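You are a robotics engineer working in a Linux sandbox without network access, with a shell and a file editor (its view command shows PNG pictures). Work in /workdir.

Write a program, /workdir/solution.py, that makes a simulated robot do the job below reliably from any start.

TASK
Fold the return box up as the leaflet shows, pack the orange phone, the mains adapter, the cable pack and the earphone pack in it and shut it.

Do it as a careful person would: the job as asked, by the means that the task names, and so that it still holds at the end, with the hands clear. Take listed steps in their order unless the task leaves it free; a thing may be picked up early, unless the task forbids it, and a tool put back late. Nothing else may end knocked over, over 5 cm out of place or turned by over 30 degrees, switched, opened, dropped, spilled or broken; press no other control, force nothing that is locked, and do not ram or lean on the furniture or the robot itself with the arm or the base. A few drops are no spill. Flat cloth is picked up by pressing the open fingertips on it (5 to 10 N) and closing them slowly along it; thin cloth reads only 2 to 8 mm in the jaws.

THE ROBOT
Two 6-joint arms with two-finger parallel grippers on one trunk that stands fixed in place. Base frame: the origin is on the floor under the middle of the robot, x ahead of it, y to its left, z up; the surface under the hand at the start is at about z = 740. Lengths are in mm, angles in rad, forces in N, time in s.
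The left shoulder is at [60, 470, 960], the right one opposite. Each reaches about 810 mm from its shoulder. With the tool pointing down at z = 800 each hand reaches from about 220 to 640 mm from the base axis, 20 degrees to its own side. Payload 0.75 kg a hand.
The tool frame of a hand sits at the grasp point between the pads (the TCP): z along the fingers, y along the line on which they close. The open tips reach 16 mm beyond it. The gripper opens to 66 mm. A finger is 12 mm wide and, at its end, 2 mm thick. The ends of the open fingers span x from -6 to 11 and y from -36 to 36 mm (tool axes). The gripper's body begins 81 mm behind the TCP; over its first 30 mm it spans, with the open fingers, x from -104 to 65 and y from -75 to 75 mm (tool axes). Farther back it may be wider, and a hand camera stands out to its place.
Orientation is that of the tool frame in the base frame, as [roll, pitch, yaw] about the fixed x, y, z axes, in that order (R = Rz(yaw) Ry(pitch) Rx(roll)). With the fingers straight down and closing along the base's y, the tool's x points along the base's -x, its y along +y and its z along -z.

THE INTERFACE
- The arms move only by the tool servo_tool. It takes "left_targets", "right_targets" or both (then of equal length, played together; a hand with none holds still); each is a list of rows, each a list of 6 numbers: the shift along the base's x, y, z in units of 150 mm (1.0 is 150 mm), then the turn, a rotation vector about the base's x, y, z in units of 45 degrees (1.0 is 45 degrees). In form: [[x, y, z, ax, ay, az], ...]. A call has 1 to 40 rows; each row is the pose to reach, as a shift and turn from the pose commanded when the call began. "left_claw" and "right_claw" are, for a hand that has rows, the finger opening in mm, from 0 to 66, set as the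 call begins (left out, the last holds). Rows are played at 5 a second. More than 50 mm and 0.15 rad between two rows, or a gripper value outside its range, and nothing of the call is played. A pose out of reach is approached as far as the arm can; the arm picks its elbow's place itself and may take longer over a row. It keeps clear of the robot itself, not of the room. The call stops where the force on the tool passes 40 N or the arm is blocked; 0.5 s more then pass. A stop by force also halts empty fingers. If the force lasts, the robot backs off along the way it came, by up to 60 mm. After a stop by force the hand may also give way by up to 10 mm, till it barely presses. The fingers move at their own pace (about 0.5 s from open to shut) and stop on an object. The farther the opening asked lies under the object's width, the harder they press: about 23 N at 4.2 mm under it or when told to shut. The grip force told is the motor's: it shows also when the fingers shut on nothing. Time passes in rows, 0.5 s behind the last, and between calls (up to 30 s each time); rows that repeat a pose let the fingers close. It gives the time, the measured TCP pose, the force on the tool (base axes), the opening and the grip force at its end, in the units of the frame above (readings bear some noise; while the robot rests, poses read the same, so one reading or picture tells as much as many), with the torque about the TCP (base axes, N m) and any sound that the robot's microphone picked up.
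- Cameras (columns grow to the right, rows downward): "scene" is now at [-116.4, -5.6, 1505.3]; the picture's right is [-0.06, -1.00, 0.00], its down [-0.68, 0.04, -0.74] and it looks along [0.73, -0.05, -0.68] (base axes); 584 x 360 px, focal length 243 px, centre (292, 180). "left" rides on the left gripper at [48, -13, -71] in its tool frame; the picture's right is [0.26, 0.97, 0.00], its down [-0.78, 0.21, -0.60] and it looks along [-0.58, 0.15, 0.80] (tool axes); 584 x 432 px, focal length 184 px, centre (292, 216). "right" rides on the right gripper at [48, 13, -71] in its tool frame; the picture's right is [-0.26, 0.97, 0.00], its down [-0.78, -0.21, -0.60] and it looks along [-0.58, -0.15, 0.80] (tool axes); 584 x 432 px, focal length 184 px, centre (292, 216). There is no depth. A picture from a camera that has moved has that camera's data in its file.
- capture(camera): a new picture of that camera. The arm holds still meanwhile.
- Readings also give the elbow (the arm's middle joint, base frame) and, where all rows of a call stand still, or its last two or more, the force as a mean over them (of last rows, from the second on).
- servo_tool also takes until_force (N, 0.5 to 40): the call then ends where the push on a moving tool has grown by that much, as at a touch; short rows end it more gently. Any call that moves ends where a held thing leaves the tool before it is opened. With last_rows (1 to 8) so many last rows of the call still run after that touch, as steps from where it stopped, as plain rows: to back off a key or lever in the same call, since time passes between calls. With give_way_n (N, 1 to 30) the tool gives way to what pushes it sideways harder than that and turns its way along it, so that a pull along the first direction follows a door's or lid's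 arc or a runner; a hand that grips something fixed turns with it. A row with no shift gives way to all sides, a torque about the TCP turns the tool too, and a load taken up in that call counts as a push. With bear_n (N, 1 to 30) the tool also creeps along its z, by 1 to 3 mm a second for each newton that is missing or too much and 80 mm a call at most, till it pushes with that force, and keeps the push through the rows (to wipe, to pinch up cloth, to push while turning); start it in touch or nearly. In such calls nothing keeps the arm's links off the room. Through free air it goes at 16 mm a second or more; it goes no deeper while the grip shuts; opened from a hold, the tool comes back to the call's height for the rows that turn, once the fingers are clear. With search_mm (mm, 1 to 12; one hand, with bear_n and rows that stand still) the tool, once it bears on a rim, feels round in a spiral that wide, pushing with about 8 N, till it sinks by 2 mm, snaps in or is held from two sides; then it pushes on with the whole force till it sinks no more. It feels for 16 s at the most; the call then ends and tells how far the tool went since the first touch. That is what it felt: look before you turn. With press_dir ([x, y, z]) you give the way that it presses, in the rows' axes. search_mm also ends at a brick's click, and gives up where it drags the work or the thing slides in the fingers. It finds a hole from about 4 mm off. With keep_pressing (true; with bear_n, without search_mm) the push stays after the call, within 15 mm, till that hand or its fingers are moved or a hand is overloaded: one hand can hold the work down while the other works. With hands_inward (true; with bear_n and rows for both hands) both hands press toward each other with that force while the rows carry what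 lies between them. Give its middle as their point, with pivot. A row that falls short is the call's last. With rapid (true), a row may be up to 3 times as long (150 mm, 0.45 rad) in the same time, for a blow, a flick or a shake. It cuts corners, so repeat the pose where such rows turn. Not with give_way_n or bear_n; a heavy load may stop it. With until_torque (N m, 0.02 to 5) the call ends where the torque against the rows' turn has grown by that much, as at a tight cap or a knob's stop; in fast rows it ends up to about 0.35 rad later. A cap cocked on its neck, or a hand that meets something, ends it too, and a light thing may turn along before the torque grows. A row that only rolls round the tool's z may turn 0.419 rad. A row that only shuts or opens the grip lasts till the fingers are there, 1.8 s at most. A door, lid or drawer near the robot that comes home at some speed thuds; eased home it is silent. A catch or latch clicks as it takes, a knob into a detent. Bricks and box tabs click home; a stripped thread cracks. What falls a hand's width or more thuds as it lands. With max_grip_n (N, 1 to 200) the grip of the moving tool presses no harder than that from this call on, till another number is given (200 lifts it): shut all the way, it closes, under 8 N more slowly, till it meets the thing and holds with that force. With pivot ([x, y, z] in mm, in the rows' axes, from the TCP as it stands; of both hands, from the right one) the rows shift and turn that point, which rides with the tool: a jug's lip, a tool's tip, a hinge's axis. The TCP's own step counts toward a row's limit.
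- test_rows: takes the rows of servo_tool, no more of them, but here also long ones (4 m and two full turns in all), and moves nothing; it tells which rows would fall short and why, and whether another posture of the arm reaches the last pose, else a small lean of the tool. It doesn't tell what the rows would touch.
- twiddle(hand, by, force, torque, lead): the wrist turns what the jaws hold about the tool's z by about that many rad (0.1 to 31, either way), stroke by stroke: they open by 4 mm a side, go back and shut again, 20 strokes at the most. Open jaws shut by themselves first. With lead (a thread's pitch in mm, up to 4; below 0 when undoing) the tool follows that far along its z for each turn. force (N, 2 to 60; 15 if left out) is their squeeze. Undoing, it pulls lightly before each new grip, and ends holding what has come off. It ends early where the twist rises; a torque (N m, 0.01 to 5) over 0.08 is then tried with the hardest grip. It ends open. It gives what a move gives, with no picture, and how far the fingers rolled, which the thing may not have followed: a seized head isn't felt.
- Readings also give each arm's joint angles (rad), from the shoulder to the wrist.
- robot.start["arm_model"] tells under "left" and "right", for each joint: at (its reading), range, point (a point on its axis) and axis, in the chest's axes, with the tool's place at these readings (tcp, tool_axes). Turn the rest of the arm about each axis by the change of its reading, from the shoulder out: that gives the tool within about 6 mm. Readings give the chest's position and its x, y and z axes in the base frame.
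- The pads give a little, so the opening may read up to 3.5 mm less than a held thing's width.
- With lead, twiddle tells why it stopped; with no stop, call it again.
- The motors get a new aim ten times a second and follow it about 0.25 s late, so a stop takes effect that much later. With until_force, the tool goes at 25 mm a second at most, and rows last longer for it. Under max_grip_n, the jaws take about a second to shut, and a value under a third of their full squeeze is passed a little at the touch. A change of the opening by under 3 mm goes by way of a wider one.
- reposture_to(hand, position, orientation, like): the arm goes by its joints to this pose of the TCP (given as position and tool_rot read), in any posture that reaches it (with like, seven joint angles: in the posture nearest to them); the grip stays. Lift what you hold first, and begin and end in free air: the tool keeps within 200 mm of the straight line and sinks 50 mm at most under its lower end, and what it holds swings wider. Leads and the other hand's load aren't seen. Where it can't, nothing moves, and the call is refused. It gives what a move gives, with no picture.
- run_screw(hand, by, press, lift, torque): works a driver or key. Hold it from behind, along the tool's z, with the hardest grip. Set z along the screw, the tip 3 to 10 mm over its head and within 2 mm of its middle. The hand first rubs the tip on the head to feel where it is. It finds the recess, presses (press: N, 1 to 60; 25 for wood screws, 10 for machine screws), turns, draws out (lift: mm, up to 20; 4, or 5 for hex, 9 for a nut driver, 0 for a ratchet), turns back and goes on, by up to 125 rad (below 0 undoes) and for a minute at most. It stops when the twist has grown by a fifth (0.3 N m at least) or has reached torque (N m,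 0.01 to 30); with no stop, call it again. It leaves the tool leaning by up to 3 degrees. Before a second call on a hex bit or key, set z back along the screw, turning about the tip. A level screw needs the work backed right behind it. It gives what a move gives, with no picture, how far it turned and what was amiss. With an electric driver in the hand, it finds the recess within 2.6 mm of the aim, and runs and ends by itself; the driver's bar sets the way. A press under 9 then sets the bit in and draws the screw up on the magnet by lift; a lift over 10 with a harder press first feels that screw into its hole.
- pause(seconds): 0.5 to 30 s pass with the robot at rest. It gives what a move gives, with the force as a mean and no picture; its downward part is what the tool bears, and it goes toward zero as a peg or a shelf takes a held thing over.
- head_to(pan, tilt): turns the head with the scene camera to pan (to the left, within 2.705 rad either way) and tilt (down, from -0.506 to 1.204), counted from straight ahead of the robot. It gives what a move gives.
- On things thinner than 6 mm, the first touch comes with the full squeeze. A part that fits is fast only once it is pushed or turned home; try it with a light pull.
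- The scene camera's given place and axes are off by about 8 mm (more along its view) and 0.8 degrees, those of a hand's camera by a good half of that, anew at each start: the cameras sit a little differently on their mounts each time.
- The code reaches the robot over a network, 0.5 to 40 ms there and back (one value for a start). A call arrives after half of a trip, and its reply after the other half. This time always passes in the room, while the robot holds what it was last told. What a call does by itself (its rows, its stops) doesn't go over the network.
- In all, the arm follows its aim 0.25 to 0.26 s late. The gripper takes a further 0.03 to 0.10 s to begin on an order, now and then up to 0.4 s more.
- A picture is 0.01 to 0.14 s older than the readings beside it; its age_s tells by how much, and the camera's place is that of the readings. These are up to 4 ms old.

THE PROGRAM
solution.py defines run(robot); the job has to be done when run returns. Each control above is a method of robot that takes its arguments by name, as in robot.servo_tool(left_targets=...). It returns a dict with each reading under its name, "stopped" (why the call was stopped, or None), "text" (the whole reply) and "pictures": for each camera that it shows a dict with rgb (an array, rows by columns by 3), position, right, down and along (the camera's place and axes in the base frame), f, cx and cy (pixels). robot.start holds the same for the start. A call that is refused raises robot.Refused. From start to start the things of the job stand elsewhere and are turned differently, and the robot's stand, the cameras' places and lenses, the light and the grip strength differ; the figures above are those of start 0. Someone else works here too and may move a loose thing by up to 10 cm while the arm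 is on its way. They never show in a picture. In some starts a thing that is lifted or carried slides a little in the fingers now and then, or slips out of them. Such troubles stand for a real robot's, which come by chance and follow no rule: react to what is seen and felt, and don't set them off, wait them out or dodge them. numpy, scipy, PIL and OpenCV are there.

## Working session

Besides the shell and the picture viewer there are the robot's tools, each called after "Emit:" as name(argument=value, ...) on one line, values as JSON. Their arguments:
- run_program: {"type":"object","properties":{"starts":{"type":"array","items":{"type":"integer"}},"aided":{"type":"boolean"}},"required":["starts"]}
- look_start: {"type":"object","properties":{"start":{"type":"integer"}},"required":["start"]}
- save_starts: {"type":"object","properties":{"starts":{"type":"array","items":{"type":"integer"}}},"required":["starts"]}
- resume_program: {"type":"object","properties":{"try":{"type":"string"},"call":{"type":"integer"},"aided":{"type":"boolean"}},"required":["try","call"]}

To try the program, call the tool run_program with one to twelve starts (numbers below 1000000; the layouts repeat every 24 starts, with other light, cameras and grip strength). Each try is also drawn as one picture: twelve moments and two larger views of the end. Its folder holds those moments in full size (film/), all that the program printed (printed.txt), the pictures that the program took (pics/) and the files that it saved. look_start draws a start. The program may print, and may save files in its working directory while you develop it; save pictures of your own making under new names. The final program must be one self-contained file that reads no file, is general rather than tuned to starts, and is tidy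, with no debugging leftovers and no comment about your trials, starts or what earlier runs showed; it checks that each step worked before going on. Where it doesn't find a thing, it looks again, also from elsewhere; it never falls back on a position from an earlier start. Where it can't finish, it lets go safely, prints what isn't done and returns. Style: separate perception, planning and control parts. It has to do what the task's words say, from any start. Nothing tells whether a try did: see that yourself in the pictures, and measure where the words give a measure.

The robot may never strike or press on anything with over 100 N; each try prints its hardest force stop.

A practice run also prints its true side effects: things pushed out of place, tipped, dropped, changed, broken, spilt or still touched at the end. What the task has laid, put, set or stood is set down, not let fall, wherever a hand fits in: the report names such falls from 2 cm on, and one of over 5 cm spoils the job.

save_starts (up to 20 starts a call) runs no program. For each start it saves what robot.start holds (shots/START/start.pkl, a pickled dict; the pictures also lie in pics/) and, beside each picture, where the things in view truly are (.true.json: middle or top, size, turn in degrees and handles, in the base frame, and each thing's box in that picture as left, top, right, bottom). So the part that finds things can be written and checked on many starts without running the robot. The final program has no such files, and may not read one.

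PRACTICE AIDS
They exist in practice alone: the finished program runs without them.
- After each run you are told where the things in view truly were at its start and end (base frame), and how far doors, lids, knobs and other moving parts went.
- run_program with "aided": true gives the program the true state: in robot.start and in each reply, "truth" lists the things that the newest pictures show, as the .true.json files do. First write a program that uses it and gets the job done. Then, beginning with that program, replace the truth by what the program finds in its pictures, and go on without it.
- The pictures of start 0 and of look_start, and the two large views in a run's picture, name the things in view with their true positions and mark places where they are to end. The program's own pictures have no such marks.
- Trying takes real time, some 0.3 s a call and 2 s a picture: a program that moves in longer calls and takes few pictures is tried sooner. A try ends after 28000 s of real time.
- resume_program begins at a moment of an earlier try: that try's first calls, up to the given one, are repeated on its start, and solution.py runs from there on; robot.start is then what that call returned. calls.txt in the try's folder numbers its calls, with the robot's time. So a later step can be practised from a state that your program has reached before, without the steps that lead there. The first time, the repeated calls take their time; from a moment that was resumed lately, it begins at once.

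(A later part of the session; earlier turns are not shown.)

```bash
cd /workdir && cat src/hands.py src/eyes.py src/packer.py
```

```text
from ctl import *
from layout import *


class Hands:
    """Plays stances, given in the box's frame, on the two arms."""

    def __init__(self, arms, eyes):
        self.arms, self.eyes, self.box = arms, eyes, eyes.box
        self.level = {hand: 0.0 for hand in HANDS}
        self.stance = {}
        self.holder, self.press = None, np.zeros(3)

    def pose(self, hand, stance, place=None):
        arm = self.arms[hand]
        pose, arm.contact = stance.pose(self.box.place if place is None else place, hand)
        return raised(pose, self.level[hand])

    def tip(self, hand):
        """Where the working fingertip is, in the box's frame."""
        arm = self.arms[hand]
        point = np.array([arm.contact[0], np.sign(arm.contact[1]) * arm.opening / 2, arm.contact[2]])
        return apply(inverse(self.box.place) @ arm.pose(), point) - self.level[hand] * UP

    def look(self, hand, shift=3.0):
        if self.eyes.look(hand, shift) is False:
            raise Trouble("the box is not where it was")

    def nudge(self, hand, shifts, claw=None, **options):
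        self.arms.nudge(hand, np.array(shifts, float) @ self.box.place[:3, :3].T, claw, **options)

    def set_fingers(self, hand, opening, rows=3, **options):
        self.nudge(hand, np.zeros((rows, 3)), opening, **options)
        self.stance[hand] = self.stance[hand].but(opening=opening)

    def play(self, stances, rest=1, touch=()):
        """One row for each stance. A hand that holds the blank leans against the other's push."""
        stances = dict(stances)
        if self.holder and self.holder not in stances:
            (rows,), hold = stances.values(), self.stance[self.holder]
            stances[self.holder] = [hold.but(push=self.press - 0.7 * s.push * [1, 1, 0]) for s in rows]
        count = max(len(row) for row in stances.values())
        cuts = [i for i in range(1, count) if any(row[i].opening != row[i - 1].opening for row in stances.values())]
        for first, end in zip([0] + cuts, cuts + [count]):
            part = {h: row[first:end] for h, row in stances.items()}
            paths = {h: [] if h == self.holder else [self.pose(h, s) for s in row] for h, row in part.items()}
            push = {h: [self.box.place[:3, :3] @ s.push for s in row] for h, row in part.items()}
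            claws = {h: row[0].opening for h, row in part.items() if row[0].opening != self.stance[h].opening}
            self.stance.update({h: row[-1] for h, row in part.items()})
            self.arms.follow(paths, claws, push, touch, rest if end == count else 0)

    def work(self, hand, stances, group=4):
        """Play stances in touch with the card, with a short halt after every few."""
        for first in range(0, len(stances), group):
            self.play({hand: stances[first:first + group]}, rest=0, touch=[hand])

    def guide(self, hand, stances, press=14.0, shove=10.0):
        """Play row by row, and lean against whatever keeps the fingertip off its path."""
        arm, axes, extra = self.arms[hand], self.box.place[:3, :3], np.zeros(3)
        for stance in stances:
            self.play({hand: [stance.but(push=stance.push + axes.T @ extra)]}, rest=0, touch=[hand])
            error = apply(arm.goal, arm.contact) - apply(arm.pose(), arm.contact)
            stiffness = np.linalg.inv(arm.compliance())
            if (extra + 0.6 * stiffness @ error)[2] < -press:
                error[2] = 0.0
            extra = np.clip(extra + 0.6 * stiffness @ error, [-shove, -shove, -press], [shove, shove, 4.0])

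    def go(self, stances, speed=30.0, **options):
        claws = {h: s.opening for h, s in stances.items() if s.opening != self.stance[h].opening}
        self.stance.update(stances)
        self.arms.go({h: self.pose(h, s) for h, s in stances.items()}, speed, claws=claws, **options)

    def ease(self):
        """The holding hand lets up by degrees, so that it does not drag the blank."""
        arm, self.holder = self.arms[self.holder], None
        arm.settle()
        self.arms.follow({arm.hand: []}, push={arm.hand: [arm.push * part for part in (0.8, 0.6, 0.45, 0.3, 0.15, 0)]},
                         touch=[arm.hand], rest=5)

    def rise(self, hands, height):
        """Raise the hands till their lowest fingertips are at least that far over the table."""
        if self.holder in hands:
            self.ease()
        lows = {h: apply(self.arms[h].goal, block(TIP_X, (-WIDE / 2, WIDE / 2), TIP_Z))[:, 2].min() for h in hands}
        goals = {h: raised(self.arms[h].goal, TABLE_Z + height - low) for h, low in lows.items() if low < TABLE_Z + height - 1}
        if goals:
            self.arms.go(goals, 20.0)

    def travel(self, stances, height=85.0, speed=12.0):
        """Up, across and down again to the stances, without their push."""
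        self.rise(stances, height)
        overs = {h: self.pose(h, s.but(max(0.0, height - s.tip[2]) * UP)) for h, s in stances.items()}
        self.arms.go(overs, claws={h: s.opening for h, s in stances.items()})
        self.stance.update(stances)
        if any(s.tip[2] < height for s in stances.values()):
            self.go(stances, speed)

    def approach(self, hand, stance, over, height=85.0):
        """Go to so many mm over a stance and look at the box from there."""
        self.travel({hand: stance.but(over * UP)}, height)
        self.look(hand)

    def land(self, stances, depth=16.0):
        """From just above, bring the fingertips down on what lies at the stances."""
        self.go({h: s.but(7 * UP) for h, s in stances.items()}, 6.0)
        for hand in self.arms.touch_down(list(stances), depth):
            wanted = self.pose(hand, stances[hand])
            error = (apply(self.arms[hand].pose(), self.arms[hand].contact) - apply(wanted, self.arms[hand].contact))[2]
            if error + self.level[hand] > 9:
                raise Trouble("a finger came down on something")
            self.level[hand] = float(np.clip(self.level[hand] + error, -4, 4))

    def hold(self, hand, stance, press=23.0):
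        """Press the blank down with one hand; the push stays till that hand is moved."""
        self.travel({hand: stance.but(22 * UP)})
        self.land({hand: stance})
        arm, push = self.arms[hand], 0.8 * press
        for _ in range(4):
            self.arms.follow({hand: []}, push={hand: -push * UP}, rest=2)
            lack = press - arm.force[2]
            if abs(lack) < 2.5:
                break
            push = min(push + 1.2 * lack, 2 * press)
        self.holder, self.press, self.stance[hand] = hand, arm.push, stance
        self.box.loosen(4.0)

    def park(self):
        """Take both hands out of the scene camera's way."""
        if self.holder:
            self.rise([h for h in HANDS if h != self.holder], 100.0)
        self.rise(HANDS, 100.0)
        self.arms.go(PARKING, 45.0, claws={hand: WIDE for hand in HANDS}, max_grip_n=200)
        self.level = {hand: 0.0 for hand in HANDS}

    def withdraw(self):
        """After trouble: let go, draw both hands back along their fingers and park them."""
        self.holder, self.arms.carrying = None, False
        for _ in range(4):
            try:
                for arm in self.arms.arm.values():
                    arm.settle()
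                    claws = {arm.hand: min(arm.opening + 10, WIDE)} if arm.grip > 3 and arm.opening > 1.5 else {}
                    self.arms.follow({arm.hand: []}, claws, touch=[arm.hand], rest=2, max_grip_n=200)
                    if arm.goal[2, 3] < TABLE_Z + 150:
                        self.arms.go({arm.hand: arm.goal @ frame(None, (0, 0, -45))}, 10.0)
                return self.park()
            except Trouble as trouble:
                print("While drawing back:", trouble)
from things import *


class Eyes:
    """Takes the pictures, and keeps track of the box, the items and the table."""

    HEAD_POSES = ((0.0, 0.85), (0.25, 0.9), (-0.25, 0.9), (0.0, 0.7))

    def __init__(self, robot, arms):
        self.robot, self.arms = robot, arms
        self.box = Tracker(robot.start, arms)
        self.items, self.table, self.scene, self.head = {}, None, None, None

    def take(self, camera):
        picture = self.robot.capture(camera=camera)["pictures"][camera]
        return self.box.view(camera, picture, [item_corners(name, pose, 2.0) for name, pose in self.items.items()])

    def follow_box(self, view, shift):
        """Fit the box to a view. True if it fits, False if not, None if too little of it is in sight."""
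        for slid in (shift, 12.0):
            self.box.loosen(slid)
            seen = self.box.update(view)
            if seen is not False:
                break
        for hand in HANDS:
            self.arms[hand].recalibrate(self.box.state[self.box.JOINTS[hand]])
        return seen

    def look(self, camera, shift=3.0):
        return self.follow_box(self.take(camera), shift)

    def scenes(self):
        """Views of the whole table, each from another pose of the head."""
        for pan, tilt in self.HEAD_POSES:
            if self.head != (pan, tilt):
                self.robot.head_to(pan=pan, tilt=tilt)
                self.head = pan, tilt
            self.scene = self.take("scene")
            yield self.scene

    def find_blank(self):
        return any(self.box.find_blank(view) for view in self.scenes())

    def find_box(self, shift):
        """Find the box again after it was worked on or moved."""
        spots = [self.box.state[self.box.PLACE].copy()]
        return any(self.follow_box(view, shift) or self.box.find(view, spots, 140, 1.0) for view in self.scenes())

    def read_table(self):
        beside = box_footprint([self.box.place], self.box.angles, 40.0)
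        self.table = Table(self.scene, beside | self.table.bare if self.table else beside, self.table)
        self.box.outline.table_edge = self.table.edge

    def floors(self, view):
        """The heights at which an item may lie, each with its part of the ground grid and of the picture."""
        base = box_corners(self.box.place, {}, "base")
        panels, inside = np.zeros((2, *view.light.shape), np.uint8)
        for name in PANELS:
            view.fill(panels, box_corners(self.box.place, self.box.angles, name))
        view.fill(inside, np.vstack([base, base + 30 * UP]))
        return (TABLE_Z, self.table.top & ~footprint(base) & (GROUND[..., 0] < 720), panels == 0), (TABLE_Z + 2 * HALF_CARD, footprint(base), inside > 0)

    def search(self, view, name, within=True):
        others = [footprint(item_corners(other, pose)) for other, pose in self.items.items() if other != name]
        for floor, cells, pixels in self.floors(view):
            cells = cells & within & ~np.any(others, 0)
            pose = find_item(view, name, cells, pixels, floor, self.items.get(name)) if cells.any() else None
            if pose is not None:
                self.items[name] = pose
                return True
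        return False

    def find_items(self, names):
        """Find the items in the last scene view, or else in new ones; return those that stay unseen."""
        for name in names:
            self.items.pop(name, None)
        missing = [name for name in names if not self.search(self.scene, name)]
        for view in self.scenes() if missing else ():
            self.follow_box(view, 1.0)
            missing = [name for name in missing if not self.search(view, name)]
            if not missing:
                break
        return missing

    def see_item(self, hand, name):
        """Refine an item's pose with a hand's camera, searching farther out if it has been moved."""
        view = self.take(hand)
        self.follow_box(view, 0.5)
        distance = np.linalg.norm(GROUND - self.items[name][:2, 3], axis=2)
        return self.search(view, name, distance < 35) or self.search(view, name, distance < 150)

    def see_held(self, hand, name, pose):
        """How far a level item that should be at pose has slid along itself in the hand."""
        self.items[name] = pose
        view = self.take(hand)
        if not self.follow_box(view, 1.5):
            self.find_box(8.0)
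        return slid_by(view, name, pose)
from hands import *

LOW_CARRY, OVER_WALL = 30.0, 88.0


class Packer:
    """Picks the items up and sets them down, and carries them no higher than it must."""

    def __init__(self, hands):
        self.hands, self.arms, self.eyes, self.box = hands, hands.arms, hands.eyes, hands.box

    def move(self, hand, poses, speed=30.0, **options):
        starts = [self.arms[hand].goal] + poses
        self.arms.follow({hand: [p for a, b in zip(starts, poses) for p in line(a, b, speed)]}, **options)

    def in_box(self, name):
        return self.eyes.items[name][2, 3] > TABLE_Z + 1

    def pick(self, name, hand, choose):
        """Look at the item from above till it stays where it was seen, then take it. Return the grip."""
        arm, height = self.arms[hand], 85.0
        arm.contact = np.array([TIP_X, 0.0, TIP_Z])
        for _ in range(6):
            pose = self.eyes.items[name]
            grip = choose(name, pose, hand, arm.chain)
            if grip is None:
                raise Trouble(f"the {name} lies too far out")
            self.move(hand, [raised(grip.tool, height)], claws={hand: WIDE})
            if not self.eyes.see_item(hand, name):
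                raise Trouble(f"the {name} is not where it was")
            stayed = np.linalg.norm(self.eyes.items[name][:2, 3] - pose[:2, 3]) < 14
            if stayed and height < 85:
                break
            height = 85.0 if not stayed else 58.0 if self.in_box(name) else 38.0
        grip = choose(name, self.eyes.items[name], hand, arm.chain) or grip
        opening = min(WIDE, grip.width + (10 if self.in_box(name) else 20))
        self.move(hand, [raised(grip.tool, height - 8)], 10.0, claws={hand: opening})
        self.move(hand, [grip.tool], 8.0, touch=[hand])
        if arm.pose()[2, 3] > grip.tool[2, 3] + 7:
            raise Trouble(f"a finger came down on the {name}")
        self.arms.follow({hand: []}, {hand: 0.0}, touch=[hand], rest=3)
        if abs(arm.opening - grip.width + 1) > 5:
            raise Trouble(f"the {name} is not in the grip")
        self.arms.carrying = True
        self.eyes.items.pop(name)
        return grip

    def holds(self, grip):
        return self.arms[grip.hand].opening > grip.width - 8

    def carry(self, grip, poses, speed=22.0):
        """Take the item through these poses; if the hand is stopped on the way, set it down where it is."""
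        try:
            self.move(grip.hand, [grip.tool_for(pose) for pose in poses], speed)
        except Trouble:
            self.arms.follow({grip.hand: []}, touch=[grip.hand], rest=3)
            if self.holds(grip):
                self.arms.touch_down([grip.hand], 90.0)
            raise
        if not self.holds(grip):
            raise Trouble(f"the {grip.name} slipped out")

    def regauge(self, grip):
        """The item may have slid between the fingers."""
        tool = self.arms[grip.hand].pose()
        held = tool @ grip.in_hand
        slid = self.eyes.see_held(grip.hand, grip.name, upright(*held[:2, 3], heading(held[:3, 0]), held[2, 3]))
        grip.in_hand = grip.in_hand @ frame(None, (slid, 0, 0))

    def put(self, grip, pose):
        hand, arm = grip.hand, self.arms[grip.hand]
        self.carry(grip, [raised(pose, 10.0)], 12.0)
        self.arms.carrying = False
        self.move(hand, [raised(grip.tool_for(pose), -0.5)], 4.0, touch=[hand])
        self.arms.follow({hand: []}, {hand: arm.opening + 8}, touch=[hand], rest=2)
        self.eyes.items[grip.name] = pose
        self.move(hand, [raised(arm.goal, 60.0)], 14.0)

    def set_aside(self, name, keep_clear):
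        """Move an item to the nearest free place outside these ground cells."""
        hand, table = nearer_hand(self.eyes.items[name]), self.eyes.table
        bare = table.bare | (footprint(item_corners(name, self.eyes.items[name]), 20.0) & (clearance(table.top) > 6))
        for other, pose in self.eyes.items.items():
            bare &= ~footprint(item_corners(other, pose), 8.0) | (other == name)
        grip = self.pick(name, hand, any_grip)
        lift = OVER_WALL if grip.item[2, 3] > TABLE_Z + 1 else LOW_CARRY
        spot = free_spot(grip, bare & ~keep_clear, bare | box_footprint([self.box.place], {}, 20.0), self.arms[hand].chain)
        spot = grip.item if spot is None else spot
        self.carry(grip, [raised(grip.item, lift), raised(spot, lift)])
        self.put(grip, spot)

    def pack(self, name, hand):
        grip = self.pick(name, hand, packing_grip)
        slot = slot_pose(name, self.box.place, hand)
        if grip.item[2, 3] > TABLE_Z + 1:
            way = [raised(grip.item, LOW_CARRY)]
        else:
            gate = gate_pose(name, self.box.place, hand)
            way = [raised(grip.item, LOW_CARRY), raised(gate, LOW_CARRY), raised(gate, OVER_WALL)]
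        self.carry(grip, way + [raised(slot, OVER_WALL - 35 * (len(way) == 1))])
        self.regauge(grip)
        slot = slot_pose(name, self.box.place, hand)
        self.carry(grip, [raised(slot, 50.0)], 14.0)
        self.put(grip, slot)
```

```bash
cd /workdir && cat src/plan.py src/blank.py
```

```text
from blank import *

SHOULDERS = {"left": np.array([60.0, 470.0, 960.0]), "right": np.array([60.0, -470.0, 960.0])}
TIP_Z, TIP_X, TIP_HALF_WIDTH = 16.0, 4.0, 5.0
PAD_SPLAY = 4.5
WIDE = 66.0
RAMP = 7.0
GRIP_RATE = 5.5         # N of squeeze for each mm that the opening asked lies under the width
PADS_SHARE = 0.62       # the part of that distance by which the pads give


class Stance:
    """A fingertip's place, the hand's lean and its push, all in the blank's frame.

    lean gives the degrees by which the hand leans toward x and toward y; the fingers close at right
    angles to across. With finger, tip is the pad's end of the finger that lies in that direction.
    The camera lies on the shoulder's side, or toward across if the stance is fixed.
    """

    def __init__(self, tip, lean, across, finger=None, opening=0.0, push=(0, 0, 0), lowest=False, fixed=False):
        self.tip, self.lean, self.across = np.array(tip, float), np.array(lean, float), np.array(across, float)
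        self.finger, self.opening, self.push, self.lowest = finger, opening, np.array(push, float), lowest
        self.fixed = fixed

    def but(self, shift=(0, 0, 0), **changes):
        other = Stance(**{**vars(self), **changes})
        other.tip = other.tip + shift
        return other

    def back(self, distance):
        """The same stance, drawn back along the fingers."""
        return self.but(distance * unit(np.r_[np.tan(np.radians(self.lean)), 1.0]))

    def pose(self, place, hand):
        """The tool's pose in the base frame, with the blank's frame at place, and the tip in tool axes."""
        axes, tip = place[:3, :3], apply(place, self.tip)
        z = -unit(axes @ np.r_[np.tan(np.radians(self.lean)), 1.0])
        y = unit(np.cross(z, axes @ self.across))
        if not self.fixed and (axes @ self.across)[:2] @ (SHOULDERS[hand] - tip)[:2] < 0:
            y = -y
        x = np.cross(y, z)
        point = np.array([TIP_X, 0.0, TIP_Z])
        if self.lowest:
            point[0] -= TIP_HALF_WIDTH * np.sign(x[2])
        if self.finger is not None:
            point[1] = self.opening / 2 * np.sign(y @ axes @ self.finger)
        tool = np.c_[x, y, z]
        return frame(tool, tip - tool @ point), point


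def lean_of(outward, ramp, along):
    """Lean of a hand that tips outward by ramp and, about its closing line, by the vector along."""
    return outward[:2] * ramp + np.degrees(np.arctan(np.tan(np.radians(along)) / np.cos(np.radians(ramp))))


def hold_stance(x, y, lean, press=0.0):
    """Both open fingertips on a flat panel."""
    return Stance((x, y, HALF_CARD), lean, EY, opening=WIDE, push=-press * UP, lowest=True)


def blend(keys, step):
    """Crease angles that lead through the given sets of angles in steps of about so many degrees."""
    keys = [np.array(k, float) for k in keys]
    rows = [keys[0]]
    for first, last in zip(keys, keys[1:]):
        count = int(np.abs(last - first).sum() / step) + 1
        rows += [first + (last - first) * (k + 1) / count for k in range(count)]
    return rows


class Edge:
    """The free edge at the end of a run of panels whose parent lies flat, worked with the outer finger's pad."""

    def __init__(self, names, shift, along, opening=WIDE):
        self.names, self.along, self.opening = list(names), np.array(along, float), opening
        self.panel = PANELS[self.names[-1]]
        self.outward = self.panel.outward
        self.end = self.panel.hinge + shift + self.panel.length * self.outward - HALF_CARD * UP

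    def radial(self, angle):
        return np.cos(np.radians(angle)) * self.outward + np.sin(np.radians(angle)) * UP

    def corner(self, angles):
        """The edge's outer corner."""
        return apply(folded(dict(zip(self.names, angles)))[self.names[-1]], self.end)

    def stance(self, angles, margin=0.0, gap=0.0, push=(0, 0, 0), ramp=RAMP, opening=WIDE):
        """The pad lies gap outside the edge, with its tip margin past it."""
        tip = self.corner(angles) + gap * self.outward - margin * self.radial(max(sum(angles), 90 - ramp - PAD_SPLAY))
        tip[2] = max(tip[2], -HALF_CARD)
        return Stance(tip, lean_of(self.outward, ramp, self.along), self.panel.axis, self.outward, opening, push, True)

    def prise(self, top, squeeze, opening):
        """Raise the flat edge by the pad's hold on it."""
        return [self.stance(a, 0, 0, -self.outward * squeeze, RAMP, opening) for a in blend([np.zeros(len(top)), top], 2.0)[1:]]

    def bending_force(self, angles, rest, margin):
        """The push at the edge that bends the crease which gives way first."""
        lengths = np.cumsum([PANELS[n].length for n in self.names][::-1])[::-1] - margin
        forces = [crease_torque(n, a, r) / length for n, a, r, length in zip(self.names, angles, rest, lengths)]
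        return forces[0] if angles[0] < 85 else forces[-1]

    def sweep(self, keys, ramp=RAMP):
        """Push an edge that stands off the table on through the given sets of angles."""
        margin, stances = min(10.0, self.corner(keys[0])[2] + HALF_CARD), []
        for angles in blend(keys, 6.0):
            slope = sum(angles)
            push = self.radial(slope + 90) * (self.bending_force(angles, keys[0], margin * (slope > 85)) + np.interp(slope, [125, 150], [0, 3]))
            push -= self.radial(slope) * np.interp(slope, [35, 70], [4.0, 0.0])
            lean = np.interp(slope, [30, 90], [RAMP, ramp])
            stances.append(self.stance(angles, margin, 0, push, lean, self.opening if slope > 45 else WIDE))
        return stances


def plough(edge, start, radius, top, ramp=35.0, force=4.0):
    """The outer fingertip slides in under a raised edge and lifts it on an arc about the first crease."""
    hinge = PANELS[edge.names[0]].hinge - HALF_CARD * UP + (edge.end @ edge.panel.axis) * edge.panel.axis
    lean = lean_of(edge.outward, ramp, edge.along)
    way = [(r, 0.0, -2 * edge.outward) for r in np.arange(start, radius, -4.0)]
    way += [(radius, a, edge.radial(a + 90) * force) for a in np.r_[np.arange(0, top - 2, 6.0), top]]
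    return [Stance(hinge + r * edge.radial(a), lean, edge.panel.axis, edge.outward, WIDE, push, True) for r, a, push in way]


def ear_swing(name, side_angle, rest, top, height=22.0, radius=46.0):
    """Shut fingers swing an ear in about its upright crease."""
    panel = PANELS[name]
    sign, end = np.sign(panel.hinge[:2])
    spot = np.array([sign * (99 + height), panel.hinge[1], 0.0]) + panel.outward * radius
    rows, lean = [], 35.0 if end > 0 else 20.0
    for angle in np.r_[np.arange(min(rest, 75) - 16, top - 3, 9.0), top]:
        place = folded({panel.parent: side_angle, name: angle})[name]
        rows.append(Stance(apply(place, spot) - place[:3, 2] * np.interp(angle, [0, 90], [14, 7]), (0, end * lean), EY))
    return rows


def side_push(side):
    """Shut fingers push a side wall upright from outside."""
    sign = SIDES[side]
    return [Stance((sign * x, -35, 38), (0, -25), EY) for x in (128, 120, 112, 106, 102, 100)]


def on_inner_wall(keys):
    """The inner fingertip bears on the inner wall, so far from its crease; the outer one comes to back the front wall."""
    stances = []
    for *angles, radius in blend(keys, 8.0):
        place, slope = folded(dict(zip(FRONT, angles)))["inner wall"], sum(angles) - 180
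        tip = apply(place, [0, -130 - radius, -HALF_CARD]) - np.interp(slope, [-45, 0], [2, 0]) * EY
        lean = np.interp(slope, [0, 60], [26, 2]) if radius > 31 else 26.0
        opening = 52.0 if radius < 31 or slope < 0 else 4 * np.ceil((tip[1] + 77) / np.cos(np.radians(lean)) / 4)
        force = 75 / (radius + 7) if angles[0] > 86 else 2.5 * (len(stances) > 0)
        stances.append(Stance(tip, (0, -lean), EX, EY, opening, force * place[:3, 2]))
    return stances


def roll_over(rest):
    """Roll the inner wall over the ears, bearing close by its crease at first so that the wall top's crease gives."""
    wall, top = rest[0], min(0.4 * (rest[1] + rest[2]), 15.0)
    inner = rest[1] + rest[2] - top
    close = np.interp(inner, [20, 60], [13, 3])
    return on_inner_wall([(wall, top, inner, close), (88, top + 6, inner, close), (89, 48, inner + 2, close),
                          (89, 54, inner + 4, 32), (89, 92, min(inner + 8, 50), 32), (89, 95, 55, 32)])


def roll_again(wall):
    """The inner wall hangs over the ears already: the outer fingertip raises the front wall, then the inner comes down."""
    places = [folded({"front wall": angle})["front wall"] for (angle,) in blend([[wall - 6], [89]], 5.0)]
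    rows = [Stance(apply(place, [0, -109, -HALF_CARD]), (0, -42), EX, -EY, 62.0, 2.0 * place[:3, 2]) for place in places]
    rows += [rows[-1].but(lean=(0, -lean), opening=opening) for lean, opening in ((34, 56.0), (26, 50.0), (20, 44.0))]
    return rows + on_inner_wall([(89, 55, 60, 32), (89, 75, 55, 37), (89, 95, 55, 40)])


def reach_behind(top):
    """The inner fingertip slides down the inner wall to the base, just beyond the wall's lower edge."""
    return [Stance((0, y, z), (0, 3), EX, EY, 32.0) for y, z in ((-48, 17), (-47, 12), (-46, 7), (-46, 3)) if z < top]


def pinch_wall():
    """The outer finger stays on the front wall while the inner one draws the tabs over the base."""
    return [Stance((0, -76, z), (0, 3), EX, -EY, opening) for opening, z in ((26, 3), (22, 3), (18, 6), (14, 10), (10, 15), (10, 20))]


def wall_grip(opening=34.0):
    """The fingers astride the finished front wall, which serves as a handle."""
    return Stance((0, -70.5, 24), (5, 0), EX, opening=opening, fixed=True)


def lid_point(back, lid, x, along, depth=-HALF_CARD):
    """A point so far along the lid from its hinge, and so deep under its middle plane."""
    return apply(folded({"back wall": back, "lid": lid})["lid"], [x, 123 + along, depth])


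def on_flap(back, flap, opening, pull=0.0):
    """The fingers astride the flap; a pull keeps the lid in line with the back wall."""
    place = folded({"back wall": back, "flap": flap})["flap"]
    tip = apply(place, [0, 276, 0]) + pull * rot([np.radians(back), 0, 0])[:, 1]
    return Stance(tip, (8, 90 - back - flap), EX, opening=opening)


def push_lid(keys, along=122.0):
    """Shut fingers push the lid's back through the given angles of the back wall and the lid."""
    return [Stance(lid_point(b, l, 0, along, -5.0), (0, 44), EY) for b, l in blend(keys, 7.0)]


def tip_lid(wall, lid):
    """Raise the back wall and tip the lid over. A lid that is bent already would land its wings on the ears if pushed high up."""
    if lid > 30:
        keys = ((wall - 6, lid, 8.0), (92, lid, 8.0), (91, lid + 6, 30.0), (90, 62, 55.0), (89, 67, 55.0))
    else:
        keys = ((wall - 6, lid, 110.0), (92, 24, 110.0), (92, 30, 90.0), (91, 38, 90.0), (91, 45, 70.0), (90, 52, 55.0), (89, 67, 55.0))
    return [push_lid([(b, l)], along)[0] for b, l, along in blend(np.array(keys) * [1, 1, 0.4], 8.0) * np.array([1, 1, 2.5])]


def backstop(end):
    """Both fingertips stand against the front wall (-1) or the back wall (1) from outside."""
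    return Stance((0, end * 81, 28), (0, end * 38), EY, opening=WIDE)


def spanning(inner, outer, push=0.0):
    """The fingertips at two points of the box's middle plane, the outer one toward the front."""
    span = inner - outer
    return Stance(outer, (0, -np.degrees(np.arctan2(span[2], span[1]))), EX, -EY, np.linalg.norm(span), (0, push, -push))


def astride_corner(lid, flap, gap=0.0, push=0.0):
    """One fingertip lies on the lid and one on the flap, on either side of their crease."""
    flap_place = folded({"back wall": 89, "lid": lid, "flap": flap})["flap"]
    return spanning(lid_point(89, lid, 0, 114, -HALF_CARD - gap), apply(flap_place, [0, 284, -HALF_CARD - gap]), push)


def lower_lid():
    """The inner fingertip keeps the lid down and lowers it, while the outer one leaves the flap over the front wall."""
    keys = ((80, -31, -17), (80, -39, -11), (81, -48, -4), (82, -57, 0), (85, -57, 0), (88, -57, 0), (91, -57, 0))
    return [spanning(lid_point(89, lid, 0, 112), lid_point(89, lid, 0, 112) + (0, y, z)).but(push=-2 * UP) for lid, y, z in keys]
from kin import *

TABLE_Z = 740.0
HALF_CARD = 1.5
CREASE_RATE = 1.85      # N mm for each rad and each mm of crease
CREASE_KEEPS = 0.62     # the part of a held fold that stays
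CREASE_PLAY = 15.0      # degrees that a crease bends without taking a set
EX, EY = np.eye(3)[:2]
SIDES = {"near": 1, "far": -1}
ITEMS = {"orange phone": (108.0, 46.0, 16.0), "mains adapter": (50.0, 38.0, 22.0),
         "cable pack": (70.0, 46.0, 20.0), "earphone pack": (62.0, 44.0, 19.0)}


class Panel:
    """One panel of the blank, in the flat blank's frame: x to the near side, y to the lid."""

    def __init__(self, parent, hinge, outward, outline):
        self.parent = parent
        self.hinge = np.array([*hinge, 0.0])
        self.outward = np.array([*outward, 0.0])
        self.axis = np.cross(self.outward, UP)
        self.outline = np.array(outline, float)
        corners = np.c_[self.outline, np.zeros(len(outline))] - self.hinge
        self.length = float((corners @ self.outward).max())
        self.width = float(np.ptp(corners @ self.axis))


def both_halves(half):
    return half + [(-x, y) for x, y in reversed(half)]


def cut_blank():
    panels = {
        "base": Panel(None, (0, 0), (0, 1), both_halves([(99, -74), (99, 74)])),
        "front wall": Panel("base", (0, -74), (0, -1), both_halves([(100.5, -123), (100.5, -74)])),
        "wall top": Panel("front wall", (0, -123), (0, -1), both_halves([(96.5, -130), (96.5, -123)])),
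        "inner wall": Panel("wall top", (0, -130), (0, -1), both_halves([(94, -176.3), (96.5, -130)])),
        "back wall": Panel("base", (0, 74), (0, 1), both_halves([(99, 74), (99, 123)])),
        "lid": Panel("back wall", (0, 123), (0, 1), both_halves([(94.5, 123), (94.5, 261)])),
        "flap": Panel("lid", (0, 261), (0, 1), both_halves([(89.5, 261), (78.5, 301)])),
    }
    parts = {
        "side": ("base", (99, 0), (1, 0), [(99, -70.75), (148.6, -70.75), (148.6, 70.75), (99, 70.75)]),
        "front ear": ("side", (124, -70.75), (0, -1),
                      [(102.3, -129.7), (136.5, -129.7), (147, -109), (147, -70.75), (102.3, -70.75)]),
        "back ear": ("side", (124, 70.75), (0, 1),
                     [(102.3, 70.75), (147, 70.75), (147, 107.5), (136.5, 126.7), (102.3, 126.7)]),
        "wing": ("lid", (94.5, 192), (1, 0), [(94.5, 129.5), (103, 132), (111, 137.5), (118, 145), (124, 153.5),
                                              (136, 174), (136, 238.5), (94.5, 254)]),
    }
    for side, sign in SIDES.items():
        for name, (parent, hinge, outward, outline) in parts.items():
            flip = np.array([sign, 1])
            parent = f"{side} side" if parent == "side" else parent
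            panels[f"{side} {name}"] = Panel(parent, flip * hinge, flip * outward, (flip * np.array(outline))[::sign])
    return panels


PANELS = cut_blank()
FRONT = ["front wall", "wall top", "inner wall"]
CREASES = [name for name, panel in PANELS.items() if panel.parent]
LOCKED = {"front wall": 90.0, "wall top": 84.0, "inner wall": 96.0, "near side": 89.0, "far side": 89.0,
          "near front ear": 90.0, "far front ear": 90.0}
TABS = (36.0, 73.0)     # the span in x of the inner wall's tabs


def carried_by(name):
    """The panel and all that hang on it."""
    return [name] + [n for child, panel in PANELS.items() if panel.parent == name for n in carried_by(child)]


def folded(angles):
    """For each panel, the frame that takes its flat points to where the angles (degrees) put them."""
    frames = {"base": np.eye(4)}
    for name, panel in PANELS.items():
        if panel.parent:
            turn = panel.axis * np.radians(angles.get(name, 0.0))
            frames[name] = frames[panel.parent] @ turn_about(panel.hinge, turn)
    return frames


def box_corners(place, angles, name):
    outline = PANELS[name].outline
    return apply(place @ folded(angles)[name], np.c_[outline, np.zeros(len(outline))])


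def item_corners(name, pose, margin=0.0):
    """An item's frame lies under its middle, with x along its length."""
    length, width, height = np.add(ITEMS[name], [2 * margin, 2 * margin, 0])
    return apply(pose, block((-length / 2, length / 2), (-width / 2, width / 2), (0, height)))


def rest_after(angle):
    """Where a crease comes to rest after it was held at this angle."""
    return CREASE_KEEPS * max(angle - CREASE_PLAY + 4, 0.0)


def crease_torque(name, angle, rest):
    """N mm that it takes to bring a crease to this angle."""
    bend = np.clip(angle - rest, 0, CREASE_PLAY)
    return CREASE_RATE * PANELS[name].width * np.radians(bend)
```

```bash
cd /workdir && cat src/ctl.py; cat o.sh s.sh tr.py
```

```text
import re
from kin import *

ROW_UNITS = np.array([150.0] * 3 + [np.pi / 4] * 3)
STIFFNESS = np.array([140.0, 380.0, 320.0, 20.0, 55.0, 15.0])


class Arm:
    """One soft arm: what it reads, what it was told, and how far it trails."""

    def __init__(self, start, hand):
        self.hand = hand
        self.chain = Chain(start, hand)
        self.offsets = np.zeros(6)
        self.q = self.chain.zero.copy()
        self.read(start)
        self.slip = np.zeros(6)
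        self.contact = np.array([4.0, 0.0, 16.0])
        self.trail = np.r_[np.zeros(6), np.ones(6), 2.9, 1.5, 10.0, 10.0]
        self.doubt = np.diag(np.r_[[4.0] * 3, [0.01] * 3, [0.5, 0.2, 0.3, 0.6, 0.6, 0.6], 0.8, 1.5, 15, 15] ** 2)
        self.told = self.command(self.q, self.slip)
        self.goal = self.pose()
        self.push = np.zeros(3)
        self.free = True

    def read(self, reply):
        h = self.hand
        self.q, _ = self.chain.solve(read_pose(reply, h), np.array(reply[h + "_joint angles"])[self.chain.used])
        self.opening = reply[h + "_gripper_width"]
        self.force = np.array(reply[h + "_contact_force"])
        self.grip = reply[h + "_finger_force"]

    def pose(self):
        """Best estimate of where the tool truly is."""
        return self.chain.forward(self.q + self.offsets)[0]

    def recalibrate(self, offsets):
        """Take new joint errors without moving the arm."""
        q = self.chain.solve(self.goal, self.q + self.offsets)[0] - self.offsets
        self.offsets = offsets.copy()
        self.goal = self.chain.forward(q + offsets)[0]

    def shapes(self):
        """The hand's and the arm's convex parts in the base frame."""
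        links = []
        tool, _ = self.chain.forward(self.q + self.offsets, links)
        joints, cube = [*links[0][[1, 2, 4]], apply(tool, [0, 0, -160])], block((-32, 32), (-32, 32), (-32, 32))
        return ([apply(tool, part) for part in hand_parts(self.opening)]
                + [np.vstack([a + cube, b + cube]) for a, b in zip(joints, joints[1:])])

    def compliance(self):
        """How far the tool gives way, in mm for each newton."""
        jac = self.chain.forward(self.q)[1][:3]
        return jac @ np.diag(1e-3 / STIFFNESS) @ jac.T

    def weight_torques(self, q):
        links = []
        tool, jac = self.chain.forward(q, links)
        points, axes = links
        masses = ((0.8, (points[1] + points[2]) / 2, 1), (0.7, (points[2] + points[4]) / 2, 3),
                  (0.2, points[4], 4), (0.75, apply(tool, [-5, 0, -110]), 5))
        torques = np.zeros(6)
        for mass, centre, last in masses:
            torques[:last + 1] -= 9.81e-3 * mass * np.cross(axes, centre - points)[:last + 1, 2]
        return torques, tool, jac

    def lead_terms(self, q, slip):
        """How the command must lead the joints at q, as a linear map of the trail figures."""
        torques, tool, jac = self.weight_torques(q)
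        friction = np.array([3, 6, 3, 4, 5, 4]) + np.array([0, 2, 1.7, 0, 0, 0]) * np.abs(torques)
        joints = np.c_[np.diag(friction * slip), -np.diag(torques)[:, 1:5]] * 1e-3
        return joints, tool, jac

    def command(self, q, slip, push=np.zeros(3)):
        """The pose to tell so that the joints come to q and the tool presses with push."""
        joints, tool, jac = self.lead_terms(q, slip)
        wrench = np.r_[push, np.cross(tool[:3, :3] @ self.contact, push)]
        lead = joints @ self.trail[6:] + jac.T @ wrench * 1e-3 / STIFFNESS
        return displaced(self.chain.forward(q + lead)[0], self.trail[:6])

    def learn(self, moved):
        """Refine the trail figures from a move that ended in free air."""
        joints, _, jac = self.lead_terms(self.q, self.slip)
        terms = np.c_[np.eye(6), jac @ joints]
        error = difference(self.told, self.command(self.q, self.slip))
        band = np.array([3, 16, 9, 4, 5, 4]) * 1e-3
        loose = np.where(np.abs(moved) > 0.02, 0.15, 1.0) * band
        noise = jac @ np.diag(loose ** 2) @ jac.T + np.diag(np.r_[[0.5] * 3, [0.004] * 3] ** 2)
        self.doubt[:6, :6] += np.diag(np.r_[[0.4] * 3, [0.001] * 3] ** 2)
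        gain = self.doubt @ terms.T @ np.linalg.inv(terms @ self.doubt @ terms.T + noise)
        self.trail += gain @ error
        self.doubt -= gain @ terms @ self.doubt

    def settle(self):
        """Take the place where the tool rests as its goal."""
        self.goal = frame(self.goal[:3, :3], self.pose()[:3, 3])

    def lose_track(self):
        """After a stop the arm is told to stay where it is."""
        self.slip = np.zeros(6)
        self.told = self.command(self.q, self.slip)
        self.doubt[:6, :6] += np.diag(np.r_[[3.0] * 3, [0.01] * 3] ** 2)
        self.goal, self.push, self.free = self.pose(), np.zeros(3), False


def line(start, goal, speed=30.0):
    """Poses from start to goal, one for each row, speed in mm a row."""
    step = difference(goal, start)
    count = int(max(np.linalg.norm(step[:3]) / speed, np.linalg.norm(step[3:]) / min(0.11, speed / 100))) + 1
    return [displaced(start, step * (i + 1) / count) for i in range(count)]


class Arms:
    """Plays paths of true tool poses on both arms."""

    def __init__(self, robot):
        self.robot = robot
        self.arm = {h: Arm(robot.start, h) for h in HANDS}
        self.carrying, self.heard = False, ""

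    def __getitem__(self, hand):
        return self.arm[hand]

    def follow(self, paths, claws=None, push=None, touch=(), rest=1, **extras):
        """Play the paths together. Hands in touch, or with a push, end against something."""
        push = push or {}
        count = max([len(p) for p in paths.values()] + [1]) + rest
        commands, moved = {}, {}
        for hand in paths:
            arm = self.arm[hand]
            path = [arm.chain.within_reach(pose, arm.contact) for pose in paths[hand]] or [arm.goal]
            path += [path[-1]] * (count - len(path))
            pushes = np.atleast_2d(np.array(push.get(hand, np.zeros(3)), float))
            q, slip, commands[hand] = arm.q.copy(), arm.slip.copy(), []
            if not arm.free:
                q = arm.chain.solve(arm.goal, q + arm.offsets)[0] - arm.offsets
            marks = q.copy()
            for i, pose in enumerate(path):
                solved, miss = arm.chain.solve(pose, q + arm.offsets)
                if miss > 1.0:
                    raise Trouble(f"the {hand} hand cannot reach {pose[:3, 3].round()}")
                change = solved - arm.offsets - q
                marks = np.where(change * slip < 0, q, marks)
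                slip = np.clip(slip + change / 0.002, -1, 1)
                q = q + change
                wanted = pushes[min(i, len(pushes) - 1)]
                force = wanted if i else (arm.push + wanted) / 2 if count > 1 else wanted
                commands[hand].append(arm.command(q, slip, force))
            moved[hand] = (q - marks, slip, path[-1], wanted)
        self.play(commands, claws or {}, extras)
        for hand, (travel, slip, goal, wanted) in moved.items():
            arm = self.arm[hand]
            arm.slip, arm.goal, arm.push = slip, goal, wanted
            arm.free = hand not in touch and not wanted.any()
            if arm.free and np.linalg.norm(arm.force) < 26:
                arm.learn(travel)

    def take(self, reply):
        for arm in self.arm.values():
            arm.read(reply)
        self.heard += str(reply.get("heard") or "")

    def wait(self, seconds):
        self.take(self.robot.pause(seconds=seconds))

    def play(self, commands, claws, extras):
        """Send the commanded poses. A stop that only tells of card leaving the fingers is played through."""
        for hand in commands:
            commands[hand] = [self.arm[hand].told] + commands[hand]
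        dense = {hand: [] for hand in commands}
        for i in range(1, len(next(iter(commands.values())))):
            steps = {h: difference(c[i], c[i - 1]) for h, c in commands.items()}
            parts = int(max(max(np.linalg.norm(s[:3]) / 49, np.linalg.norm(s[3:]) / 0.147) for s in steps.values())) + 1
            for hand, step in steps.items():
                dense[hand] += [displaced(commands[hand][i - 1], step * (k + 1) / parts) for k in range(parts)]
        first = 0
        while first < len(next(iter(dense.values()))):
            call, count = dict(extras), 40
            for hand, poses in dense.items():
                turns = [np.linalg.norm(difference(p, self.arm[hand].told)[3:]) for p in poses[first:first + 40]]
                count = min([count] + [i for i, turn in enumerate(turns) if turn > 2.6])
            for hand, poses in dense.items():
                arm, chunk = self.arm[hand], poses[first:first + count]
                call[hand + "_targets"] = [(difference(p, arm.told) / ROW_UNITS).tolist() for p in chunk]
                arm.told = chunk[-1]
                if hand in claws and first == 0:
                    call[hand + "_claw"] = float(claws[hand])
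            reply = self.robot.servo_tool(**call)
            self.take(reply)
            stopped = reply["stopped"]
            if stopped:
                for hand in dense:
                    self.arm[hand].lose_track()
                if "left the tool" in stopped and not self.carrying:
                    row = re.search(r"in row (\d+)", stopped)
                    first += int(row.group(1)) - 1 if row else 0
                    return self.play({h: poses[min(first, len(poses) - 1):] for h, poses in dense.items()}, claws, extras)
                raise Trouble(stopped)
            first += count

    def nudge(self, hand, shifts, claw=None, **extras):
        """Shift the commanded pose as it stands, so that a press on something lasts."""
        arm = self.arm[hand]
        rows = [displaced(arm.told, np.r_[shift, 0, 0, 0][:6]) for shift in shifts]
        self.play({hand: rows}, {} if claw is None else {hand: claw}, extras)
        arm.free = False

    def go(self, goals, speed=30.0, **options):
        self.follow({h: line(self.arm[h].goal, g, speed) for h, g in goals.items()}, **options)

    def touch_down(self, hands, depth=25.0):
        """Lower the hands in short steps until each rests on something; tell which do."""
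        first = {h: self.arm[h].goal[2, 3] for h in hands}
        steps = {h: float(np.clip(3.5 / np.linalg.inv(self.arm[h].compliance())[2, 2], 1.2, 3.0)) for h in hands}
        moving, landed, lags = list(hands), [], {h: [] for h in hands}
        while moving:
            self.follow({h: [raised(self.arm[h].goal, -steps[h])] for h in moving},
                        touch=moving, rest=0)
            for hand in list(moving):
                arm = self.arm[hand]
                lags[hand].append((arm.pose()[2, 3] - arm.goal[2, 3], arm.force[2]))
                lag, force = np.array(lags[hand]).T
                if len(lag) > 2 and lag[-1] - lag[-3] > 1.4 * steps[hand] and force[-1] > 9.5:
                    landed.append(hand)
                if hand in landed or first[hand] - arm.goal[2, 3] > depth:
                    moving.remove(hand)
        for hand in landed:
            self.arm[hand].settle()
        return landed
#!/bin/bash
# o.sh RUN [from-pattern]: compact log
f=$(ls -d /workdir/runs/$1* | head -1)/out.txt
if [ -n "$2" ]; then sed -n "/$2/,\$p" $f; else tail -n +11 $f; fi | grep -v '^  File\|^    [~^ ]*$\|^    self\.\|^    raise\|^Traceback\|^$' | sed 's/ the commanded pose is now the//; s/(the reading.*the stop);//; s/stopped in row/row/; s/Trouble while trying to //' | cut -c1-170
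#!/bin/bash
# s.sh RUN: anomalies of all starts of a run
for d in /workdir/runs/$1*; do echo "#### $(basename $d) $(grep '^edge' $d/out.txt)"; python3 - $d/out.txt <<'P'
import sys,re
L=open(sys.argv[1]).read().split('\n'); last=None; out=[]
for l in L:
    if l.startswith('- '):
        t=l.split(' @')[0]
        if t==last: out.append('again '+l[2:])
        last=t
    elif '!!' in l or 'FAIL' in l or 'OOR' in l or 'Error' in l or 'Unfinished' in l or 'NOT FOUND' in l and ' s NOT' not in l or ('STOP' in l and ('left the tool' not in l or 'carry' in l)) or ('slid' in l and abs(float(l.split()[-1]))>8):
        out.append(re.sub(r' the commanded pose is now the|\(the reading.*?the stop\);|Trouble while trying to ','',l.strip())[:150])
    elif l.startswith('END') or l.startswith('== fold_ears') or l.startswith('== crease_lid'): out.append(l.replace('?','')[:170])
prev=None
for o in out[:int(__import__('os').environ.get('N',22))]+out[int(__import__('os').environ.get('N',22)):][-3:]:
    if o!=prev: print(' ',o)
    prev=o
P
done
"""tr.py RUN a b names: per-call tool pos in box frame"""
from rp import *
st,calls,looks=load(sys.argv[1]); a,b=int(sys.argv[2]),int(sys.argv[3]); h=sys.argv[4]; names=[n for n in CREASES if abbr(n) in sys.argv[5:] or n in sys.argv[5:]]
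ch=Chain(pickle.load(open('/workdir/shots/0/start.pkl','rb')),h) if 'arm_model' not in st else Chain(st,h)
for n,name,w,r,ang,place in calls:
    if a<=n<=b and name!='capture':
        lk=[l for l in looks if l['n']<=n] or looks[:1]; lk=lk[-1]; s=lk.get('after',lk['snap']['state']); off=s[Tracker.JOINTS[h]]
        q=ch.solve(read_pose(r,h),np.array(r[h+'_joint angles'])[ch.used])[0]; T=ch.forward(q+off)[0]
        est=frame(rot(UP*(s[38]-np.pi/2))@np.diag([lk['snap']['mirror'],1,1]),[*s[36:38],741.5]); e=est[:3,3]-lk['true'].place[:3,3]
        P=inverse(frame(place[:3,:3],place[:3,3]+e))@T; w_=r[h+'_gripper_width']
        tips=apply(P,[[4,-w_/2,16],[4,w_/2,16]]); F=place[:3,:3].T@np.array(r[h+'_contact_force'])
        print(n,w.split('>')[-1][:10],*[','.join(f'{x:.0f}' for x in t) for t in (tips if w_>3 else tips[:1])],f'w{w_:.0f} F',','.join(f'{x:.0f}' for x in F),'/'.join(f'{ang[k]:.0f}' for k in names),('t%.1f,%.1f'%tuple(apply(folded(ang)['inner wall'],[0,-176.3,0])[1:]) if 'inner wall' in names else ''),f'b{place[0,3]:.0f},{place[1,3]:.0f}')
```

```bash
cd /workdir && ./o.sh 090_start161 | head -80
```

```text
  27s 230/0.95 e-0,3,-0.1 
edge 248 home 414.0 lid 402.0
== get_ready call 27 clock 42 [438 -52 181.1] 
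- make room for the blank @27
  29l 137/0.98 e-1,4,-0.3 pick
    item mains l [450, 195, 751] t0 e-0,3,-0 [1.39, 1.39]
  31l 118/0.95 e-1,3,-0.3 pick
    item mains l [450, 195, 751] t0 e-0,3,0 [1.1, 1.1]
  42s 230/0.96 e0,4,-0.1 
== make_room call 42 clock 64 [438 -52 181.1] 
- lay the blank straight @42
  45l 100/0.92 e0,4,-0.2 drag_blank
  60s 228/0.97 e-1,3,-0.0 
== place_blank call 60 clock 88 [415 -2 180.2] 
- fold up the near side @60
  75l 103/0.94 e2,1,-0.1 see_edge
  93l 99/0.94 e3,2,-0.3 NS11:12 see_edge
  100l 91/0.95 e2,3,0.0 NS85:85 NFE-12:-14~8 NBE-12:-12 fold_edge
  105s 250/0.97 e3,2,-0.2 NFE-12?:-12 
- fold up the far side @105
  118r 52/0.19 FAIL e1,3,-0.4 see_edge
  !! fold up the far side: the box is not where it was
  126s 250/0.98 e4,3,-0.2 
- fold up the far side @126
  141r 54/0.30 FAIL e3,3,-0.4 see_edge
  !! fold up the far side: the box is not where it was
  149s 250/0.97 e5,3,-0.2 NS85?:81 
- fold up the far side @149
  163r 33/0.21 FAIL e5,3,0.0 see_edge
  !! fold up the far side: the box is not where it was
  171s 250/0.97 e4,4,-0.2 
- fold up the far side @171
  185r 47/0.15 FAIL e5,3,-0.2 see_edge
  !! fold up the far side: the box is not where it was
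  193s 250/0.98 e5,4,-0.1 
- fold up the far side @193
  206r 52/0.13 FAIL e2,8,-0.6 see_edge
  !! fold up the far side: the box is not where it was
  214s 249/0.98 e4,4,-0.2 
    return _step(s,task,done,w,*a,**k)
job.Unfinished: could not fold up the far side
END [421 -14 181.2] NS84? NFE-12? NBE-12
END ora[ -46. -399.    6.] mai[ -94. -297.   10.] cab[-238.  349.    8.] ear[103. 387.   8.]
```

```bash
cd /workdir && head -14 runs/090_start161/out.txt | cut -c1-150; python rp.py 090_start161 16 20 24 118
```

```text
  5l 171/0.98 e1,-0,-0.1 
  7l 136/0.95 e-0,1,-0.0 
  9l 136/0.95 e-1,2,-0.1 
  11l 166/0.97 e-1,4,-0.3 
  13l 83/0.95 e-1,4,-0.3 
  16r 65/0.02 FAIL e-1,4,-0.2 
  18r 35/0.23 FAIL e-1,4,-0.3 
  20r 42/0.14 FAIL e-1,4,-0.3 
  22r 50/0.00 FAIL e-1,4,-0.3 
  24r 66/0.32 FAIL e-1,4,-0.3 
  27s 230/0.95 e-0,3,-0.1 
edge 248 home 414.0 lid 402.0
== get_ready call 27 clock 42 [438 -52 181.1] 
- make room for the blank @27
16 False 64 0.0 None [438 -52 181.1] 
    {}
20 False 42 0.14 None [438 -52 181.2] 
    {}
24 False 66 0.32 None [438 -52 181.2] 
    {}
118 False 23 0.13 None [417 -7 180.5] NS85 NFE-12 NBE-12
    {'NS': (82, 2)}
```

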